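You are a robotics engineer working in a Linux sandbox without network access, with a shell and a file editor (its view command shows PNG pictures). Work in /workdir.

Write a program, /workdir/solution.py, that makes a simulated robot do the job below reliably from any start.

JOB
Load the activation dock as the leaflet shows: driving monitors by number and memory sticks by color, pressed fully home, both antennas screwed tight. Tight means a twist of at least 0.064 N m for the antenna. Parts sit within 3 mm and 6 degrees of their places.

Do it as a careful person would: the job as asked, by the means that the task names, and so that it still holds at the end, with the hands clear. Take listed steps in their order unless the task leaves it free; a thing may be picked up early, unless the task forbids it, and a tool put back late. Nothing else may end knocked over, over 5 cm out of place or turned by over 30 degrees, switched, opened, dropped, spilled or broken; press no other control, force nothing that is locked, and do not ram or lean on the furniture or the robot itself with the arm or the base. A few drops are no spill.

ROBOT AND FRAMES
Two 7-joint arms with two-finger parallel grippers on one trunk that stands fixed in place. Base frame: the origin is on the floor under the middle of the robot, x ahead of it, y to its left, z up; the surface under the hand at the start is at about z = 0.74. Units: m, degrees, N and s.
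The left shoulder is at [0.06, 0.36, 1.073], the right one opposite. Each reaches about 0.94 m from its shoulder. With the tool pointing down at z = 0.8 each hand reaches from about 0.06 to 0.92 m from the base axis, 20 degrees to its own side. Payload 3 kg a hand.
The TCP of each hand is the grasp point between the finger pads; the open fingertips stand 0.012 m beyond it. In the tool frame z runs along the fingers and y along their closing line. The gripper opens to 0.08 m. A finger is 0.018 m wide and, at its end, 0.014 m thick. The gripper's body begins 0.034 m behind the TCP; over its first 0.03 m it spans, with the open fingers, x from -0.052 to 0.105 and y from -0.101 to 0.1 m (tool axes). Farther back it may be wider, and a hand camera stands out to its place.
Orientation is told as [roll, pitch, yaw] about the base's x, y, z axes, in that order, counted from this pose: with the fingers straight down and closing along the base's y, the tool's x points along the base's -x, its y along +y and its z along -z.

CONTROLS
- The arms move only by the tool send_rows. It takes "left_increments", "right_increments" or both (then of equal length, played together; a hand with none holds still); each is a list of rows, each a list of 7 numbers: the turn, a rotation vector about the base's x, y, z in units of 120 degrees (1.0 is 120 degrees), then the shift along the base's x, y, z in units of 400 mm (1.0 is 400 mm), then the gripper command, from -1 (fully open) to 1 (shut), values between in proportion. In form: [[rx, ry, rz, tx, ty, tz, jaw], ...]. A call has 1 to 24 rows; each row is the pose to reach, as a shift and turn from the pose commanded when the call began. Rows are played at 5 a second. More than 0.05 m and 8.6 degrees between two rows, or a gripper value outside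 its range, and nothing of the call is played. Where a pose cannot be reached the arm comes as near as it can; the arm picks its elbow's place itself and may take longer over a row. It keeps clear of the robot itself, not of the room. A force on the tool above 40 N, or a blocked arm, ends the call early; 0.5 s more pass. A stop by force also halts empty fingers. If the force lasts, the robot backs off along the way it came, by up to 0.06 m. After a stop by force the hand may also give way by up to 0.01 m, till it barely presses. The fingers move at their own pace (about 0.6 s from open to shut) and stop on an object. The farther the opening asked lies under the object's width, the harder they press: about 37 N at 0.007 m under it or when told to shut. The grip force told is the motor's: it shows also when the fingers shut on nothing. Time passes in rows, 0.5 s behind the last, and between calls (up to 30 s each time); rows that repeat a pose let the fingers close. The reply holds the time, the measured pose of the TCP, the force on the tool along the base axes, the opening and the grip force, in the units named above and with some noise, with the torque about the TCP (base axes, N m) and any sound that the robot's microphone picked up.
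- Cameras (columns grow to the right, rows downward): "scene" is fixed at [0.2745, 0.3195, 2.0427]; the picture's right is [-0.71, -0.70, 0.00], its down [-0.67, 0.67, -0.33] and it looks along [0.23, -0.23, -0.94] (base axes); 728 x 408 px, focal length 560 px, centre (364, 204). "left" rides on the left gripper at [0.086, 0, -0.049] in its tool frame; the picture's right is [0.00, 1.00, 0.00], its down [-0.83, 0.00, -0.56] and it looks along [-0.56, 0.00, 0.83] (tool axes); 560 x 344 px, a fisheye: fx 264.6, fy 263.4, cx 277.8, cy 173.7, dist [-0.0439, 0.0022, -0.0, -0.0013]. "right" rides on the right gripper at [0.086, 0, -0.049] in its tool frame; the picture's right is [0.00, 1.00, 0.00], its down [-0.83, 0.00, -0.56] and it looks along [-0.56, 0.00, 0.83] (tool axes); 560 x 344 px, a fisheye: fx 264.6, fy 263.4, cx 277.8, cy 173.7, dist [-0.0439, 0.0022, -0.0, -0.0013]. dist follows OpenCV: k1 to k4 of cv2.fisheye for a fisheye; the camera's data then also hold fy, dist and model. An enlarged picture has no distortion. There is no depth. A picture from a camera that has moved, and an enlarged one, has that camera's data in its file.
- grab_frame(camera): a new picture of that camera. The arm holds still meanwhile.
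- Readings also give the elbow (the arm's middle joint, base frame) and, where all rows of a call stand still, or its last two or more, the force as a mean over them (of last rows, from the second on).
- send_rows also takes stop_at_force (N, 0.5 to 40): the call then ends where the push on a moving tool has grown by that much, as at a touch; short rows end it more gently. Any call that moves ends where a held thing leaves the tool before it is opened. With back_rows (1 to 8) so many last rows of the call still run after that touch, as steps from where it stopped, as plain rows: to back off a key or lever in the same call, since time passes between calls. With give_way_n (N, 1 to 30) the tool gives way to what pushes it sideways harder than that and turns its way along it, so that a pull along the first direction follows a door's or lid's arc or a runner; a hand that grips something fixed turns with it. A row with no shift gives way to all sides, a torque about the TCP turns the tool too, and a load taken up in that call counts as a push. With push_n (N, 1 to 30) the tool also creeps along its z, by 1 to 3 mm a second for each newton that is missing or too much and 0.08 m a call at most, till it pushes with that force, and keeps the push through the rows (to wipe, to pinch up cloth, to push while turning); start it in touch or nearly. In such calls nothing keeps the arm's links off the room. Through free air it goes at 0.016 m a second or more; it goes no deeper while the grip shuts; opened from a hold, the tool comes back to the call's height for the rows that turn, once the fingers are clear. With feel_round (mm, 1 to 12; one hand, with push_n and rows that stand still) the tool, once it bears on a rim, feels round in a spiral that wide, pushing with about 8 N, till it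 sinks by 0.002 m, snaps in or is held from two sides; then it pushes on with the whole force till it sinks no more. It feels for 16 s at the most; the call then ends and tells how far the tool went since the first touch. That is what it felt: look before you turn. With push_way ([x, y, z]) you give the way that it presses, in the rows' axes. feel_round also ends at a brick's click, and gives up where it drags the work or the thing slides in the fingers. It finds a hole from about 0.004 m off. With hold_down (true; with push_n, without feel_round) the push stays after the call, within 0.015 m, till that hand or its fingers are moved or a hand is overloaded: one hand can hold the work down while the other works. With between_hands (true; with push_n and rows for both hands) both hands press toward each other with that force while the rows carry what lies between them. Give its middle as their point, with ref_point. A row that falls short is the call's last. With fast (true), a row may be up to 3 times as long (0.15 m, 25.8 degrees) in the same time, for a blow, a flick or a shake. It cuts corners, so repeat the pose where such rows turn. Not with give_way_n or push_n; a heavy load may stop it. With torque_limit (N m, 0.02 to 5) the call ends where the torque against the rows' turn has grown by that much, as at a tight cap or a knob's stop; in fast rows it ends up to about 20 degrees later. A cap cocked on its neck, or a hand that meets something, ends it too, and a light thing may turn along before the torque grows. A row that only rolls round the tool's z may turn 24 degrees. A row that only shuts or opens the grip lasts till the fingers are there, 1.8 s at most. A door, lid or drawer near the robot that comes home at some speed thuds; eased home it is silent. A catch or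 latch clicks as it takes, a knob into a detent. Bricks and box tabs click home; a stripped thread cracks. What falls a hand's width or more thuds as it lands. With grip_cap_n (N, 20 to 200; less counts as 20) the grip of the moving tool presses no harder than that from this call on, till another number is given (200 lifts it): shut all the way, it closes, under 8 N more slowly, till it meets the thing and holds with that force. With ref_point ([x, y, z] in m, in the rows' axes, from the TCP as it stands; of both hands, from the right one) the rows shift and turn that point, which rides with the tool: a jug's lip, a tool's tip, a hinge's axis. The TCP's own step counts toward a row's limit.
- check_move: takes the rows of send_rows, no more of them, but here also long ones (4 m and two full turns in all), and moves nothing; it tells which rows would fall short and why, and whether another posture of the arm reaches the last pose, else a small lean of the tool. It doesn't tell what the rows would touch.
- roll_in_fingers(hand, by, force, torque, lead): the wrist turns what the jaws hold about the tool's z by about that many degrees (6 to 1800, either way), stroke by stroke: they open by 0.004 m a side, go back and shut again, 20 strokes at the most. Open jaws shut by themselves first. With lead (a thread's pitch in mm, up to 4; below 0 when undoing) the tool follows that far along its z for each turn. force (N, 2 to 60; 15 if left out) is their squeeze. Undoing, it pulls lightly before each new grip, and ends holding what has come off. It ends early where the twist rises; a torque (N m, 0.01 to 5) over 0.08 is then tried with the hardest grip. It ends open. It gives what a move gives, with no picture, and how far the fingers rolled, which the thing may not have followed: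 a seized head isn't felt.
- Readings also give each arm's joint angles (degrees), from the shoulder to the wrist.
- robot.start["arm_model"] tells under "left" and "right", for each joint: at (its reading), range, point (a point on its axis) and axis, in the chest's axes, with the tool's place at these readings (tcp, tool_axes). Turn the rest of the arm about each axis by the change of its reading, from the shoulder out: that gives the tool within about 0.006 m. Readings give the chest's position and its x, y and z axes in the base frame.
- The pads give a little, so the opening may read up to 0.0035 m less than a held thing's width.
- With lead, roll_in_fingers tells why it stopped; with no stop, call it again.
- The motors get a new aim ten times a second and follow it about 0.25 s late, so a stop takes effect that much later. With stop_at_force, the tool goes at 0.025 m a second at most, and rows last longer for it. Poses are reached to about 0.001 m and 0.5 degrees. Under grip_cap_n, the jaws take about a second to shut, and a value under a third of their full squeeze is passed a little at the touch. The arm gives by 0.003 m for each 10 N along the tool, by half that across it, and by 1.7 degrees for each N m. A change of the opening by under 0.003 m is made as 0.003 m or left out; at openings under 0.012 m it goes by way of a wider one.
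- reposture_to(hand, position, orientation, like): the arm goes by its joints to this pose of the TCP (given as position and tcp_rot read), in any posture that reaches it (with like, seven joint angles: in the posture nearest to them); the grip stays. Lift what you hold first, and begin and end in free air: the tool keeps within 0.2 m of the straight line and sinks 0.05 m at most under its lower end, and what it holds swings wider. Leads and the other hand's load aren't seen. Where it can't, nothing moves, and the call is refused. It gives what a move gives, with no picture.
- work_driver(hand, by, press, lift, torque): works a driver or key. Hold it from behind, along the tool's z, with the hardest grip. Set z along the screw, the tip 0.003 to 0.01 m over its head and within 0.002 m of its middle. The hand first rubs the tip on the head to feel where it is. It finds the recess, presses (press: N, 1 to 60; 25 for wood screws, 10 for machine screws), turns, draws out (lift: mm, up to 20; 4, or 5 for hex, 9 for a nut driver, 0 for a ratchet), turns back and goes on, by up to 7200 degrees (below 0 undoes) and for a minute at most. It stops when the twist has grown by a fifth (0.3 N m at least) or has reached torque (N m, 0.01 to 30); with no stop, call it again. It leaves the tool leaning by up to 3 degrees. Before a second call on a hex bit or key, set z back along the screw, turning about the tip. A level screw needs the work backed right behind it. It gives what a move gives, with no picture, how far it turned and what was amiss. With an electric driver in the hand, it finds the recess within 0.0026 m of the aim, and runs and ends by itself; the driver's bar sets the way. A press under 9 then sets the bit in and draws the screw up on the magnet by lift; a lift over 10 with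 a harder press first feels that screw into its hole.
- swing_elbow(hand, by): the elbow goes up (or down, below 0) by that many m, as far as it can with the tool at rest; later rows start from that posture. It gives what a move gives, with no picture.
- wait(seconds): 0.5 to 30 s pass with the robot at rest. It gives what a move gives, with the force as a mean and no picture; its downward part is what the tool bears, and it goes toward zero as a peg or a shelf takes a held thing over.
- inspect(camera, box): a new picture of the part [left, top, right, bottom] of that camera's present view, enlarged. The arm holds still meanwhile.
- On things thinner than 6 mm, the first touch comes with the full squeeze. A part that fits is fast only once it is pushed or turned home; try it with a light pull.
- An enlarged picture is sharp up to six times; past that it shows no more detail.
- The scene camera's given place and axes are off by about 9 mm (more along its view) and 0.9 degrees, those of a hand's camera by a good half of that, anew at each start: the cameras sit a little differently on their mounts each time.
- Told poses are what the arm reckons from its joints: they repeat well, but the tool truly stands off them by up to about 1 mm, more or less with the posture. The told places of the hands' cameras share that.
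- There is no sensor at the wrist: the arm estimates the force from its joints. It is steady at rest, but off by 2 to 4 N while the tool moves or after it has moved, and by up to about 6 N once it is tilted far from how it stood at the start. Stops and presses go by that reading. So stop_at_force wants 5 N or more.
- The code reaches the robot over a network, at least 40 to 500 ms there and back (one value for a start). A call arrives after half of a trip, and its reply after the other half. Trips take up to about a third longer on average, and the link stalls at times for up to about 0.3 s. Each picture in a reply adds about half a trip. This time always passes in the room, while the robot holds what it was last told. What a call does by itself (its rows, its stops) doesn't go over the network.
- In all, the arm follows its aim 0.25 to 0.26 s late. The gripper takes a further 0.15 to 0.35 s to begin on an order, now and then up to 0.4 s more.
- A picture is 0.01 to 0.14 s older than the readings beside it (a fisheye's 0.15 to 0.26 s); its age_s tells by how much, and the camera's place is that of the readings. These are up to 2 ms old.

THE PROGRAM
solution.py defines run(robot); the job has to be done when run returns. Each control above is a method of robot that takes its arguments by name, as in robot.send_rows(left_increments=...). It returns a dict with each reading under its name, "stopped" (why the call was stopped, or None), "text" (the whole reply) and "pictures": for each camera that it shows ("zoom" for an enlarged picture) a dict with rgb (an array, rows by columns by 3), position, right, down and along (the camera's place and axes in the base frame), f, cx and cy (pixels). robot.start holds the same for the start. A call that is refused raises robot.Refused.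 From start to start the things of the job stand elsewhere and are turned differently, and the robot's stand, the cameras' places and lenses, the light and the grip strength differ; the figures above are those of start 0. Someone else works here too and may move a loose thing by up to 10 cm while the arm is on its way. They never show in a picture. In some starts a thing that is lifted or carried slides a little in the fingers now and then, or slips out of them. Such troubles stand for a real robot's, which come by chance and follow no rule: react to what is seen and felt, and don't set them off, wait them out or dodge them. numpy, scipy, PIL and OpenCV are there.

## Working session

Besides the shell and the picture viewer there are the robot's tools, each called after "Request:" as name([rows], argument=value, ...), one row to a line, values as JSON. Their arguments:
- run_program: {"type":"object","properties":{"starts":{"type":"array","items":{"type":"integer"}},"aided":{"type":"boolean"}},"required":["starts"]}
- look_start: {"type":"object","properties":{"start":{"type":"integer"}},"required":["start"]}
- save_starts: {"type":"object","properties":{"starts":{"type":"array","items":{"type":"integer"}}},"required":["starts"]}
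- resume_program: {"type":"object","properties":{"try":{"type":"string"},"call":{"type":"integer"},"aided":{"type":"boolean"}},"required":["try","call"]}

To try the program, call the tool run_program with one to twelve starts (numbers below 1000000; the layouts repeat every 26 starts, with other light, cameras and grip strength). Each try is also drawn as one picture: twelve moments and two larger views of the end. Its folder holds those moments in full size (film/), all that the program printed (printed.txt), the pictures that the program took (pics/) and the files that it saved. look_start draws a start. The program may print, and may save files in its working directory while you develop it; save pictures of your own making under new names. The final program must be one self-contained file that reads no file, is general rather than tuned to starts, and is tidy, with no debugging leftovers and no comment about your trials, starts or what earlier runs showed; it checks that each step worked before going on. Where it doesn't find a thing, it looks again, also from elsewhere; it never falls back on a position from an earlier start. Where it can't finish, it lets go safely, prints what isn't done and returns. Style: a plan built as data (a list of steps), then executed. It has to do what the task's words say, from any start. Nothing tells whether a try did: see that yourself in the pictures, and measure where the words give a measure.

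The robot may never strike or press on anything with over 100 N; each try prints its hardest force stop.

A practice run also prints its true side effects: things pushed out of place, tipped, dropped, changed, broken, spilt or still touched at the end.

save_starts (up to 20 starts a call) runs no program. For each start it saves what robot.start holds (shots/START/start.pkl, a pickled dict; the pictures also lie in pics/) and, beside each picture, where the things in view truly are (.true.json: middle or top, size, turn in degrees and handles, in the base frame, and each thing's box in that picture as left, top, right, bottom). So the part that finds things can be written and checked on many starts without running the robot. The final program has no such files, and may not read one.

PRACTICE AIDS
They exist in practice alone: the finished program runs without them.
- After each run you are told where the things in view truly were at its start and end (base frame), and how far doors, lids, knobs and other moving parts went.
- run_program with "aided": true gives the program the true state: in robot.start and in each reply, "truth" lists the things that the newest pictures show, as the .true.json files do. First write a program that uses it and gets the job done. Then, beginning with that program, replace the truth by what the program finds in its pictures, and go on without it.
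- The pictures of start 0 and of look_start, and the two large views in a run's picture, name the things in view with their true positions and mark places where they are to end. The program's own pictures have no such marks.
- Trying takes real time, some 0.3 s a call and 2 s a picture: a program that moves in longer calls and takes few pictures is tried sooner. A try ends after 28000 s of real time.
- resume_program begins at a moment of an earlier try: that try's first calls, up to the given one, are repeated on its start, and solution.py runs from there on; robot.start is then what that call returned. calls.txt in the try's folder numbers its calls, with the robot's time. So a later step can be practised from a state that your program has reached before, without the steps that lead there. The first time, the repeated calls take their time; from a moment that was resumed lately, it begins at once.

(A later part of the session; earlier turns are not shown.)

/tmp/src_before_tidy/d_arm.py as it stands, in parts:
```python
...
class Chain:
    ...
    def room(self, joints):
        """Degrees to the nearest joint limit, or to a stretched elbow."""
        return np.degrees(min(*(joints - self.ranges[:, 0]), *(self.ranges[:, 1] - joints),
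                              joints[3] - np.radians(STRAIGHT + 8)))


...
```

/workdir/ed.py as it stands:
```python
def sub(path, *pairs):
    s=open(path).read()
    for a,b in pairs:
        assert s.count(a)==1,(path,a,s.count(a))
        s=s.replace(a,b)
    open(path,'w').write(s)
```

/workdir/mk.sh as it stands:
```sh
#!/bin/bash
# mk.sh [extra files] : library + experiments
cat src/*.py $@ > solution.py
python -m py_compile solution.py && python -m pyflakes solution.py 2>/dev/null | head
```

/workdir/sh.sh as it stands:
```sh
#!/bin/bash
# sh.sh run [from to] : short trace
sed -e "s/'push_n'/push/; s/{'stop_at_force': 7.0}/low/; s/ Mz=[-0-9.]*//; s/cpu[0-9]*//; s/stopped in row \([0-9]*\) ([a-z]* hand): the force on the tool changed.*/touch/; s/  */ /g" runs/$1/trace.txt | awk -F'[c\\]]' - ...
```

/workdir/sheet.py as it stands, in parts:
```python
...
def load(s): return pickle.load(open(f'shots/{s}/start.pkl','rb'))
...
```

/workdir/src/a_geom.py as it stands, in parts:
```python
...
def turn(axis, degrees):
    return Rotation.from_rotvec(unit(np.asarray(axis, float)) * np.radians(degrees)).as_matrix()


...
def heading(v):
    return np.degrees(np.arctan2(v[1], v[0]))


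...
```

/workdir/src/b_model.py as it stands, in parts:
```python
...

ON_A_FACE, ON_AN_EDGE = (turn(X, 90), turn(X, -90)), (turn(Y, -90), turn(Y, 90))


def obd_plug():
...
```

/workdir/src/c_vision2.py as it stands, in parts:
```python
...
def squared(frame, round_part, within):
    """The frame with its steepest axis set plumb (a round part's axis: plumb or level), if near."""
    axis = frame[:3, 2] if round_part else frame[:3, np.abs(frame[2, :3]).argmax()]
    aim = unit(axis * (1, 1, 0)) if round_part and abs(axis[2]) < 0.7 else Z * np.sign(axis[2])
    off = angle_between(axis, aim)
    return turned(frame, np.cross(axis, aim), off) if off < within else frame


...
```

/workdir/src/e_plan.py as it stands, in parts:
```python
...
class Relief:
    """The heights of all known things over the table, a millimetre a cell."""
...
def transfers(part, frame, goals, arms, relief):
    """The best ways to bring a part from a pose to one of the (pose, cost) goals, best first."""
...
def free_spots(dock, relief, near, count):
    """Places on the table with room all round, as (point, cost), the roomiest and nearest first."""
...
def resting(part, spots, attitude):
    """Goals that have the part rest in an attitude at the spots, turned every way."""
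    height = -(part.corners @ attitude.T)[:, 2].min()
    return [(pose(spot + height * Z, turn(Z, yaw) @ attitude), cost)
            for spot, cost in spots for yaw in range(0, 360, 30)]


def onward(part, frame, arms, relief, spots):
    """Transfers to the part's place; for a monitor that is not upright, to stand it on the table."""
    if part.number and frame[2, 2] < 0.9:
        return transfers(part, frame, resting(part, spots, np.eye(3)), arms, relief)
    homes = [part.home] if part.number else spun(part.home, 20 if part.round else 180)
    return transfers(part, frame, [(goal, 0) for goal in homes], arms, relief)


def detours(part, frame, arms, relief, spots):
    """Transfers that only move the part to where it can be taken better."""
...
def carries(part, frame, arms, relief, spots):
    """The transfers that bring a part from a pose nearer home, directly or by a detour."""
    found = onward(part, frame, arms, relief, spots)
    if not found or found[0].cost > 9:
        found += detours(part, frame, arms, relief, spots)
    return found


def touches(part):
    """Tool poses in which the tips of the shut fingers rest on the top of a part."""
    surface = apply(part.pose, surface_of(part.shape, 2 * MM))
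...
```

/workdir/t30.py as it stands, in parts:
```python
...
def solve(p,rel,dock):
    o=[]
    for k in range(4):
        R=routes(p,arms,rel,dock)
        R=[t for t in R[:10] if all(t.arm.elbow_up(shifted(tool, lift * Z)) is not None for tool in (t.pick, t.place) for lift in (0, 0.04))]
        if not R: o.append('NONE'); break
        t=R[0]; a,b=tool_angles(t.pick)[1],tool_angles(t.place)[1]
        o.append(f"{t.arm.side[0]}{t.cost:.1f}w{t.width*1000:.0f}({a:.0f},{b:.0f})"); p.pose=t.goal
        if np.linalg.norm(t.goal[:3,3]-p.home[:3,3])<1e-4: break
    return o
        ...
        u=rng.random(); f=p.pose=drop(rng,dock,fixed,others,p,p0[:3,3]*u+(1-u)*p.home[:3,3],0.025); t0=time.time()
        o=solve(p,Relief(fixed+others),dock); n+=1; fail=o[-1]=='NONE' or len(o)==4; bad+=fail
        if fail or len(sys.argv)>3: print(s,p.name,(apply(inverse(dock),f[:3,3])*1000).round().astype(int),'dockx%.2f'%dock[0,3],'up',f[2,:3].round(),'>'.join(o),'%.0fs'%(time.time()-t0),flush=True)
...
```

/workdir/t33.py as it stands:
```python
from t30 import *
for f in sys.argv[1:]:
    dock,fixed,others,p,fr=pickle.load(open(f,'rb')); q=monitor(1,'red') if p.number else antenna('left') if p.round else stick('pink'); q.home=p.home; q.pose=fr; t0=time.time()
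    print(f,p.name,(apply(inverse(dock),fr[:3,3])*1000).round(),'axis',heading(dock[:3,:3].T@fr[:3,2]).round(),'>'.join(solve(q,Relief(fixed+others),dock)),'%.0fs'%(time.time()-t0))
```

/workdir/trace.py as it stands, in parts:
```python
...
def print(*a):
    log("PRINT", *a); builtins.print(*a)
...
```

Request:
resume_program(try="026_start89", call=320, aided=true)

```text
start 89: the program ran to its end; ended at 1020 s after 201 calls; force stops 0; side effects: none; picture: runs/028_start89/film.png
truly, at the start (base frame, m): driving monitor middle [0.585, -0.005, 0.752], turned -75.0 degrees; driving monitor middle [0.707, 0.272, 0.768], turned 89.0 degrees; driving monitor middle [0.817, -0.167, 0.752], turned 87.0 degrees; driving monitor middle [0.5, 0.195, 0.752], turned 68.0 degrees; driving monitor middle [0.647, 0.212, 0.76], turned -172.0 degrees; driving monitor middle [0.602, -0.204, 0.768], turned -75.0 degrees; memory stick middle [0.582, -0.266, 0.773], turned -75.0 degrees; memory stick middle [0.608, 0.329, 0.773], turned -91.0 degrees; antenna middle [0.65, -0.248, 0.778], turned -75.0 degrees; antenna middle [0.678, 0.327, 0.778], turned -91.0 degrees; plug-in holder middle [0.607, -0.225, 0.75], turned -75.0 degrees; plug-in holder middle [0.643, 0.295, 0.75], turned -91.0 degrees; display sign middle [0.56, -0.445, 0.76], turned -96.0 degrees; umbrella canopy middle [0.71, -0.43, 0.768], turned -90.0 degrees; foot ring middle [0.52, -0.585, 0.745], turned -90.0 degrees
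truly, at the end (base frame, m): driving monitor middle [0.716, 0.115, 0.782], turned -90.0 degrees; driving monitor middle [0.716, 0.045, 0.782], turned -90.0 degrees; driving monitor middle [0.716, -0.025, 0.782], turned -90.0 degrees; driving monitor middle [0.65, 0.115, 0.782], turned -90.0 degrees; driving monitor middle [0.647, 0.212, 0.76], turned -172.0 degrees; driving monitor middle [0.602, -0.204, 0.768], turned -75.0 degrees; memory stick middle [0.582, -0.266, 0.773], turned -75.0 degrees; memory stick middle [0.608, 0.329, 0.773], turned -91.0 degrees; antenna middle [0.65, -0.248, 0.778], turned -75.0 degrees; antenna middle [0.678, 0.327, 0.778], turned -91.0 degrees; plug-in holder middle [0.643, 0.295, 0.75], turned -91.0 degrees; display sign middle [0.56, -0.445, 0.76], turned -96.0 degrees; foot ring middle [0.52, -0.585, 0.745], turned -90.0 degrees; leaflet middle [0.965, 0.11, 0.873], turned -98.0 degrees; plug-in holder middle [0.607, -0.225, 0.75], turned -75.0 degrees; umbrella canopy middle [0.71, -0.43, 0.768], turned -90.0 degrees
the monitor 4 is not where it was
a part slipped out of the left hand
```

```bash
cd /workdir && W=200 ./sh.sh 028_start89 | grep -v " hop " | head -50
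```

```text
[602 c326] PRINT the monitor 4 is not where it was
[658 c357] survey fix4 monitor 4:[565, 132, 759]l179 monitor 5:[646, 213, 760]l4 monitor 6:[602, -204, 767]l0 ple stick:[582, -267, 771]l1 ink stick:[608, 330, 772]l1 t antenna:[678, 328, 775]l0 t ant
[694 c361] examine monitor 4 l a=0.84 [566.1 131.4 760.5] err=[0.1 0.4 0.5] tilt=180.0/180 misfit=[ 85. -21.5 180. ] 
[694 c361] choose r c=7.0 w=24/38 pick=[148.7 52. ] place=[ 90. -38.] goal=[512.6 85.7 763. ] at=[12. 0. -6.5] 
[718 c367] r low p=[556. 138.3 767.3] ang=[149.3 52.2 0.2] F=[-1. -0.7 -2.1] w=38.2 
[722 c371] REFUSED reposture_to was refused: it found no way there; nothing moved
[729 c374] r low p=[512.2 79.3 775.8] ang=[ 89.8 -38.2 -0. ] F=[ 1. 0.9 -3.2] w=24.0 touch
[742 c381] examine monitor 4 r a=0.95 [511.8 86.3 762.9] err=[-0.2 0.3 -0.1] tilt=90.0/90 misfit=[140.8 -19.1 90. ] 
[742 c381] choose l c=2.9 w=24/38 pick=[-90. -36.] place=[-120. 54.] goal=[512.6 85.7 760. ] at=[ 9. -0. 8.5] 
[759 c391] l low p=[511.9 91.8 772.9] ang=[-90.2 -35.9 0.4] F=[-2. 1. -1.] w=37.7 
[770 c397] l low p=[508.3 78. 767.6] ang=[-120. 54. 0.] F=[ 0.1 -2.8 2. ] w=24.0 
[783 c404] examine monitor 4 l a=0.98 [513.3 87.9 760.6] err=[-0.7 0.9 0.6] tilt=0.0/0 misfit=[139.1 -21.4 30.8] 
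[783 c404] choose l c=0.3 w=24/38 pick=[-120.8 0. ] place=[-90. 0.] goal=[649.6 115.7 782. ] at=[-0. -0. 8.5] 
[796 c412] l low p=[513.3 87.7 769.2] ang=[-121. -0.1 -0.1] F=[-1.6 -0.8 0.7] w=37.9 
[800 c415] l {} p=[559. 97.1 831.6] ang=[-110.5 0. 0. ] F=[-1.8 -1.4 -0.3] w=0.0 stopped in row 4 (left hand): the held thing left the tool; the comman 
[800 c415] PRINT a part slipped out of the left hand
[856 c445] survey fix4 monitor 4:[462, 4, 760]l180 monitor 5:[646, 213, 760]l4 monitor 6:[602, -204, 767]l0 ple stick:[582, -267, 771]l1 ink stick:[608, 330, 772]l1 t antenna:[678, 328, 775]l0 t anten
[894 c451] examine monitor 4 r a=0.77 [461.9 3.4 760.3] err=[-0.1 0.4 0.3] tilt=180.0/180 misfit=[218.7 -21.7 180. ] 
[894 c451] choose l c=6.5 w=24/38 pick=[-119.8 -32. ] place=[-90. 58.] goal=[492.6 125.7 763. ] at=[ 6. 0. -3.5] 
[921 c459] l low p=[464.1 6.4 763.1] ang=[-120. -32. 0.] F=[-1.6 0.5 -0.6] w=38.4 
[930 c463] l low p=[492.5 122.4 767.2] ang=[-90.1 58.3 -0.1] F=[-0.3 -3.4 4. ] w=24.0 
[946 c474] examine monitor 4 l a=0.92 [493. 126.2 763.6] err=[-0. 0.2 0.6] tilt=90.0/90 misfit=[157. -18.4 90. ] 
[946 c474] choose l c=2.6 w=24/38 pick=[-89.7 -36. ] place=[-120. 54.] goal=[512.6 85.7 760. ] at=[ 6. -0. 8.5] 
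[955 c478] l low p=[493.3 134.3 769.1] ang=[-89.5 -36.1 -0.3] F=[-1.7 -1.2 -0.8] w=38.4 
[964 c482] l low p=[509.6 81.6 768.4] ang=[-120.1 54.2 -0.1] F=[-0.9 -2.4 4.2] w=24.0 touch
[979 c491] examine monitor 4 l a=0.99 [513.3 86.1 760.4] err=[0.3 1.1 0.4] tilt=0.0/0 misfit=[139.5 -21.6 29.4] 
[979 c491] choose l c=0.6 w=46/60 pick=[-29.4 0. ] place=[0. 0.] goal=[649.6 115.7 782. ] at=[ 0. -0. 8.5] 
[989 c498] l low p=[513.1 85.8 768.6] ang=[-29.3 0.3 0.2] F=[-0.6 -1.6 0.5] w=60.0 
[995 c502] grip a=1 d=[-0.6 -0.2 -0.5] [ 0. -0. -0.] w=46.1 err=[0.6 0.4 0.6] tilt=0.1/1 nominal err=[0. 0.6 0.2] tilt=0.1/1
[995 c503] look_at_dock [ 0.4 -0.3 -0.1] 
[1002 c508] l low p=[649.5 115.2 798.8] ang=[ 0.1 -0.3 0.1] F=[ 0.4 -1. -1.5] w=46.1 touch
[1004 c509] l {push: 15} p=[649.6 115.2 795.7] ang=[ 0. -0.2 0.2] F=[-5.2 2.1 15.1] w=46.1 
[1007 c510] l {push: 22} p=[649.7 115.2 790.3] ang=[ 0.1 -0.5 0.2] F=[-7.3 3.1 22.8] w=46.1 ['heard: snap']
[1008 c512] ease rest=[-0.4 0. -1.1] p=[649.6 115.2 790.3] ang=[ 0.1 -0.5 0.2] F=[ 1.5 -0.6 2.8] w=46.1 
[1020 c521] examine monitor 4 l a=0.81 [649.6 115.4 782.7] err=[-0.4 0.4 0.7] tilt=0.0/1 misfit=[0.3 0.7 0.4] 
[1020 c521] END True
```

```bash
cd /workdir && export OMP_NUM_THREADS=1; sed -i 's/for k in range(4):/for k in range(6):/; s/len(o)==4/len(o)==6/' t30.py t38.py; (timeout 560 python t33.py /tmp/no_[34]_*.pkl > /tmp/a1.txt 2>&1 &  timeout 560 python t33.py /tmp/no_[mu]1*.pkl > /tmp/a2.txt 2>&1; wait); cat /tmp/a1.txt /tmp/a2.txt
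```

```text
/tmp/no_3_15_2.pkl monitor 3 [-88. 114. -11.] axis 6.0 l5.0w40(4,4)>r3.0w24(-36,54)>r0.3w24(0,0) 6s
/tmp/no_3_18_5.pkl monitor 6 [176.   2. -11.] axis -116.0 r6.3w40(0,0)>l2.9w24(52,-38)>r0.2w24(0,0) 9s
/tmp/no_3_20_2.pkl monitor 3 [-78.  94. -11.] axis 106.0 l8.4w24(12,12)>l2.9w24(-36,54)>r1.8w24(24,24) 9s
/tmp/no_3_22_5.pkl monitor 6 [-84. 137. -22.] axis -164.0 l35.7w0(32,32)>l35.3w0(32,32)>l35.3w0(40,40)>l34.9w0(32,32)>l34.5w0(32,32)>l17.6w0(24,24) 29s
/tmp/no_3_8_3.pkl monitor 4 [ 22. 132. -11.] axis 134.0 l9.2w40(-8,-8)>r2.8w24(-36,54)>l0.5w24(8,8) 9s
/tmp/no_4_13_2.pkl monitor 3 [181. 103. -11.] axis -5.0 r4.3w24(4,4)>r3.1w24(-36,54)>l0.1w24(0,0) 16s
/tmp/no_4_22_4.pkl monitor 5 [-182.   46.  -11.] axis -164.0 l4.5w24(0,0)>l2.9w24(-36,54)>r2.3w46(-8,-8) 15s
/tmp/no_4_22_5.pkl monitor 6 [173.  25. -11.] axis -82.0 r5.2w40(0,0)>l2.9w24(52,-38)>l1.5w24(-8,-8) 7s
/tmp/no_4_24_2.pkl monitor 3 [  48. -104.  -11.] axis 105.0 l3.8w24(4,4)>r2.9w24(52,-38)>l1.4w24(16,16) 13s
/tmp/no_4_4_2.pkl monitor 3 [  -5. -124.  -11.] axis 103.0 l3.8w24(4,4)>r2.9w24(-36,54)>r0.3w24(0,0) 16s
/tmp/no_m1_10_3.pkl monitor 4 [-166.  180.  -22.] axis 112.0 NONE 4s
/tmp/no_m1_14_3.pkl monitor 4 [320. 159. -22.] axis -128.0 r8.4w0(16,16)>r5.2w46(52,-38)>l0.2w24(0,0) 3s
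/tmp/no_m1_19_2.pkl monitor 3 [-100.  136.  -22.] axis -138.0 l35.1w0(32,32)>l35.2w0(40,40)>l13.2w0(40,40)>l8.2w46(-36,54)>r0.3w24(0,0) 11s
/tmp/no_m1_3_2.pkl monitor 3 [156. 186. -22.] axis -166.0 NONE 3s
/tmp/no_m1_8_3.pkl monitor 4 [ 35. 195. -22.] axis 25.0 NONE 14s
/tmp/no_u1_19_2.pkl monitor 3 [-159.  127.  -14.] axis 45.0 l15.3w0(32,32)>l11.6w46(56,-34)>r4.0w46(-28,62)>r0.2w24(0,0) 19s
/tmp/no_u1_1_2.pkl monitor 3 [240.  58. -14.] axis 109.0 r10.4w0(0,0)>r8.9w24(56,-34)>l2.9w24(-36,54)>r0.2w24(0,0) 19s
/tmp/no_u1_22_5.pkl monitor 6 [-33.  96. -14.] axis -70.0 r35.1w0(24,24)>r34.8w0(32,32)>r35.0w0(40,40)>r35.0w0(48,48)>r34.9w0(48,48)>r35.0w0(48,48) 27s
/tmp/no_u1_23_0.pkl monitor 1 [   6. -144.  -14.] axis -158.0 l9.5w0(0,0)>l8.1w24(56,-34)>r3.3w24(56,-34)>l1.4w46(16,16) 30s
```

```bash
cd /workdir && python - <<'E'
from ed import sub
sub('src/e_plan.py',
('''        found += detours(part, frame, arms, relief, spots)
    return found
''','''        found += detours(part, frame, arms, relief, spots)
    if not found and part.number and frame[2, 2] < -0.5:
        elsewhere = [(spot, cost + 10) for spot, cost in spots if np.linalg.norm(spot - frame[:3, 3]) > 0.04]
        found = transfers(part, frame, resting(part, elsewhere, UPSIDE_DOWN), arms, relief)
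    return found
'''))
sub('src/b_model.py',('''ON_A_FACE, ON_AN_EDGE = (turn(X, 90), turn(X, -90)), (turn(Y, -90), turn(Y, 90))
''','''ON_A_FACE, ON_AN_EDGE = (turn(X, 90), turn(X, -90)), (turn(Y, -90), turn(Y, 90))
UPSIDE_DOWN = turn(X, 180)
'''))
E
export OMP_NUM_THREADS=1; (timeout 570 sh -c "python t33.py /tmp/no_u1*.pkl; python t30.py 5 6,7" > /tmp/a1.txt 2>&1 &  timeout 570 python t30.py 6 7,8,9 > /tmp/a2.txt 2>&1; wait); cat /tmp/a1.txt /tmp/a2.txt
```

```text
/tmp/no_u1_19_2.pkl monitor 3 [-159.  127.  -14.] axis 45.0 l16.2w46(-24,-24)>l8.8w24(52,-38)>r2.9w24(-36,54)>r0.1w24(0,0) 14s
/tmp/no_u1_1_2.pkl monitor 3 [240.  58. -14.] axis 109.0 r10.9w24(0,0)>r7.0w24(52,-38)>l2.9w24(-36,54)>r0.3w24(0,0) 12s
/tmp/no_u1_22_5.pkl monitor 6 [-33.  96. -14.] axis -70.0 r22.1w0(32,32)>r16.6w46(28,28)>r7.2w24(-32,58)>r2.9w24(-36,54)>r0.8w24(0,0) 21s
/tmp/no_u1_23_0.pkl monitor 1 [   6. -144.  -14.] axis -158.0 l11.1w46(0,0)>l8.8w24(56,-34)>r4.5w24(48,-42)>l1.4w46(16,16) 11s
12 purple stick [191 -60 -29] dockx0.79 up [ 0. -1.  0.] r31.0w0(0,0)>r30.5w0(0,0)>r30.5w0(0,0)>r30.5w0(0,0)>r30.4w0(0,0)>r30.4w0(0,0) 253s
1 of 52
0 of 78
```

```bash
cd /workdir && cat > t40.py <<'E'
from t30 import *
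dock,fixed,others,p,fr=pickle.load(open(sys.argv[1],'rb')); p.pose=fr; rel=Relief(fixed+others)
print('dock',dock[:3,3],'part',fr[:3,3],'home',p.home[:3,3])
spots=free_spots(dock,rel,(p.centre+p.home[:3,3])/2,3); print(spots)
for att in p.rests:
    for g,c in resting(p,spots[:1],att)[::3]:
        o=onward(p,g,arms,rel,spots); print(g[2,:3].round(),round(heading(g[:3,2])),[(t.arm.side,round(t.cost,1)) for t in o[:1]])
t=transfers(p,fr,[g for a in p.rests for g in resting(p,spots,a)],arms,rel); print(len(t),[(x.arm.side,round(x.cost,1),x.goal[2,:3].round(),x.goal[:2,3]) for x in t[:5]])
E
python t40.py /tmp/no_5_12_7.pkl
```

```text
Traceback (most recent call last):
  File "/workdir/t40.py", line 2, in <module>
    dock,fixed,others,p,fr=pickle.load(open(sys.argv[1],'rb')); p.pose=fr; rel=Relief(fixed+others)
                                       ~~~~^^^^^^^^^^^^^^^^^^
FileNotFoundError: [Errno 2] No such file or directory: '/tmp/no_5_12_7.pkl'
```

```bash
cd /workdir && ls /tmp/no_5*; python t40.py /tmp/no_5_12_*.pkl
```

```text
/tmp/no_5_12_6.pkl
dock [0.79 0.13 0.77] part [ 0.73 -0.06  0.74] home [0.75 0.26 0.79]
[(array([0.62, 0.09, 0.74]), np.float64(0.37910089592458557)), (array([0.62, 0.15, 0.74]), np.float64(0.4087101650771632)), (array([ 0.6 , -0.01,  0.74]), np.float64(0.5448621584606378))]
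[0. 1. 0.] -90 []
[0. 1. 0.] 0 []
[0. 1. 0.] 90 []
[0. 1. 0.] 180 []
[ 0. -1.  0.] 90 []
[ 0. -1.  0.] 180 []
[ 0. -1.  0.] -90 []
[ 0. -1.  0.] 0 []
[1. 0. 0.] 180 [('left', np.float64(3.3))]
[1. 0. 0.] -90 []
[1. 0. 0.] 0 []
[1. 0. 0.] 90 [('left', np.float64(3.6))]
[-1.  0.  0.] 0 []
[-1.  0.  0.] 90 [('left', np.float64(3.6))]
[-1.  0.  0.] 180 [('left', np.float64(3.3))]
[-1.  0.  0.] -90 []
27 [('right', np.float64(1.5), array([ 0., -1.,  0.]), array([0.62, 0.09])), ('right', np.float64(1.6), array([ 0., -1.,  0.]), array([0.62, 0.09])), ('right', np.float64(1.6), array([ 0., -1.,  0.]), array([0.62, 0.09])), ('right', np.float64(1.7), array([ 0., -1.,  0.]), array([ 0.6 , -0.01])), ('right', np.float64(1.7), array([ 0., -1.,  0.]), array([0.62, 0.09]))]
```

```bash
cd /workdir && python - <<'E'
from ed import sub
sub('src/e_plan.py',
('''    if not found and part.number and frame[2, 2] < -0.5:
        elsewhere = [(spot, cost + 10) for spot, cost in spots if np.linalg.norm(spot - frame[:3, 3]) > 0.04]
        found = transfers(part, frame, resting(part, elsewhere, UPSIDE_DOWN), arms, relief)
    return found
''','''    if not found:
        elsewhere = [(spot, cost + 10) for spot, cost in spots if np.linalg.norm(spot - frame[:3, 3]) > 0.04]
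        same_way_up = squared(frame, part.round, 90)[:3, :3]
        found = transfers(part, frame, resting(part, elsewhere, same_way_up), arms, relief)
    return found
'''),
('"""The transfers that bring a part from a pose nearer home, directly or by a detour."""','"""Transfers from a pose: onward, else by a detour, else just to where there is more room."""'))
sub('src/b_model.py',('UPSIDE_DOWN = turn(X, 180)\n',''))
E
export OMP_NUM_THREADS=1; (timeout 570 sh -c "python t33.py /tmp/no_5*.pkl /tmp/no_u1*.pkl; python t38.py 2 u" > /tmp/a1.txt 2>&1 &  timeout 570 python t38.py 2 m > /tmp/a2.txt 2>&1; wait); cat /tmp/a1.txt /tmp/a2.txt
```

```text
/tmp/no_5_12_6.pkl purple stick [191. -60. -29.] axis 47.0 r11.5w19(0,0)>l11.2w19(0,0)>l11.3w19(0,0)>l11.2w19(0,0)>l11.3w19(0,0)>l11.2w19(0,0) 47s
/tmp/no_u1_19_2.pkl monitor 3 [-159.  127.  -14.] axis 45.0 l16.1w46(-24,-24)>r7.0w24(52,-38)>l2.9w24(-36,54)>r1.1w24(0,0) 12s
/tmp/no_u1_1_2.pkl monitor 3 [240.  58. -14.] axis 109.0 r10.9w24(0,0)>r7.0w24(52,-38)>l2.9w24(-36,54)>r0.3w24(0,0) 16s
/tmp/no_u1_22_5.pkl monitor 6 [-33.  96. -14.] axis -70.0 r22.1w0(32,32)>r16.6w46(28,28)>l6.8w24(52,-38)>r2.9w24(-36,54)>r0.6w24(8,8) 19s
/tmp/no_u1_23_0.pkl monitor 1 [   6. -144.  -14.] axis -158.0 l11.1w46(0,0)>l7.9w24(56,-34)>r3.3w24(56,-34)>l1.4w46(16,16) 14s
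0 of 26
3 monitor 1 [908 -37 752] [ 85 140 -22] up [ 0. -1.  0.] NONE 4s
7 monitor 1 [990 278 752] [-254  274  -22] up [ 0. -1.  0.] NONE 4s
12 monitor 1 [959 356 752] [-226  171  -22] up [ 0. -1.  0.] NONE 4s
3 of 93
```

```bash
cd /workdir && for r in 78 94 100; do grep -B2 -A2 "has moved" runs/026_start$r/trace.txt | grep -v " hop " | cut -c1-170; done; ./mk.sh trace.py
```

```text
[387 c215] PRINT the monitor 4 has moved
[402 c223] examine monitor 4 r a=0.67 [490.  157.4 753.3] err=[-1.  -0.6  1.3] tilt=90.0/90 misfit=[160.7 -28.7 124.5] cpu0
[125 c61] choose l c=0.9 w=46/60 pick=[-90.4  -8. ] place=[-0.1 -8. ] goal=[766.3  65.8 782. ] at=[-0.   0.   8.5] cpu0
[136 c66] PRINT the monitor 1 has moved
[146 c72] examine monitor 1 l a=0.74 [ 587.5 -103.3  760.4] err=[0.5 0.7 0.4] tilt=0.0/0 misfit=[246.1 -21.6  95.1] cpu1
[146 c72] choose l c=0.9 w=46/60 pick=[-95.1  -8. ] place=[-0.1 -8. ] goal=[766.3  65.8 782. ] at=[ 0.  -0.   8.5] cpu0
[138 c58] examine monitor 1 r a=0.72 [ 542.8 -135.3  753. ] err=[-1.2 -0.3  1. ] tilt=90.0/90 misfit=[268.8 -29.  138.6] cpu0
[138 c58] choose l c=4.1 w=46/60 pick=[-119.8  -32. ] place=[-120.   58.] goal=[562.6 -55.4 760. ] at=[-0.   5.4  8.5] cpu0
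[153 c62] PRINT the monitor 1 has moved
[164 c68] examine monitor 1 l a=0.93 [ 543.4 -135.1  751.4] err=[-0.6 -0.1 -0.6] tilt=90.0/90 misfit=[268.1 -30.6 138.5] cpu0
[164 c68] choose l c=4.2 w=46/60 pick=[-119.6  -32. ] place=[-120.   58.] goal=[562.6 -55.4 760. ] at=[-0.   6.5  8.5] cpu0
--
[482 c231] examine monitor 4 l a=0.71 [581.9 162.8 751.4] err=[-1.1  0.8 -0.6] tilt=90.0/90 misfit=[188.6 -30.6 119.8] cpu0
[482 c231] choose r c=4.1 w=46/60 pick=[ 89.8 -32. ] place=[-180.   58.] goal=[581.6 164.7 760. ] at=[-0.   6.5 14.5] cpu1
[496 c235] PRINT the monitor 4 has moved
[508 c241] examine monitor 4 r a=0.94 [581.8 163.  753.3] err=[-1.2  1.   1.3] tilt=90.0/90 misfit=[188.8 -28.7 119.7] cpu0
[508 c241] choose r c=4.4 w=46/60 pick=[ 89.6 -32. ] place=[-60.  58.] goal=[581.6 164.7 760. ] at=[-0.   9.   8.5] cpu1
```

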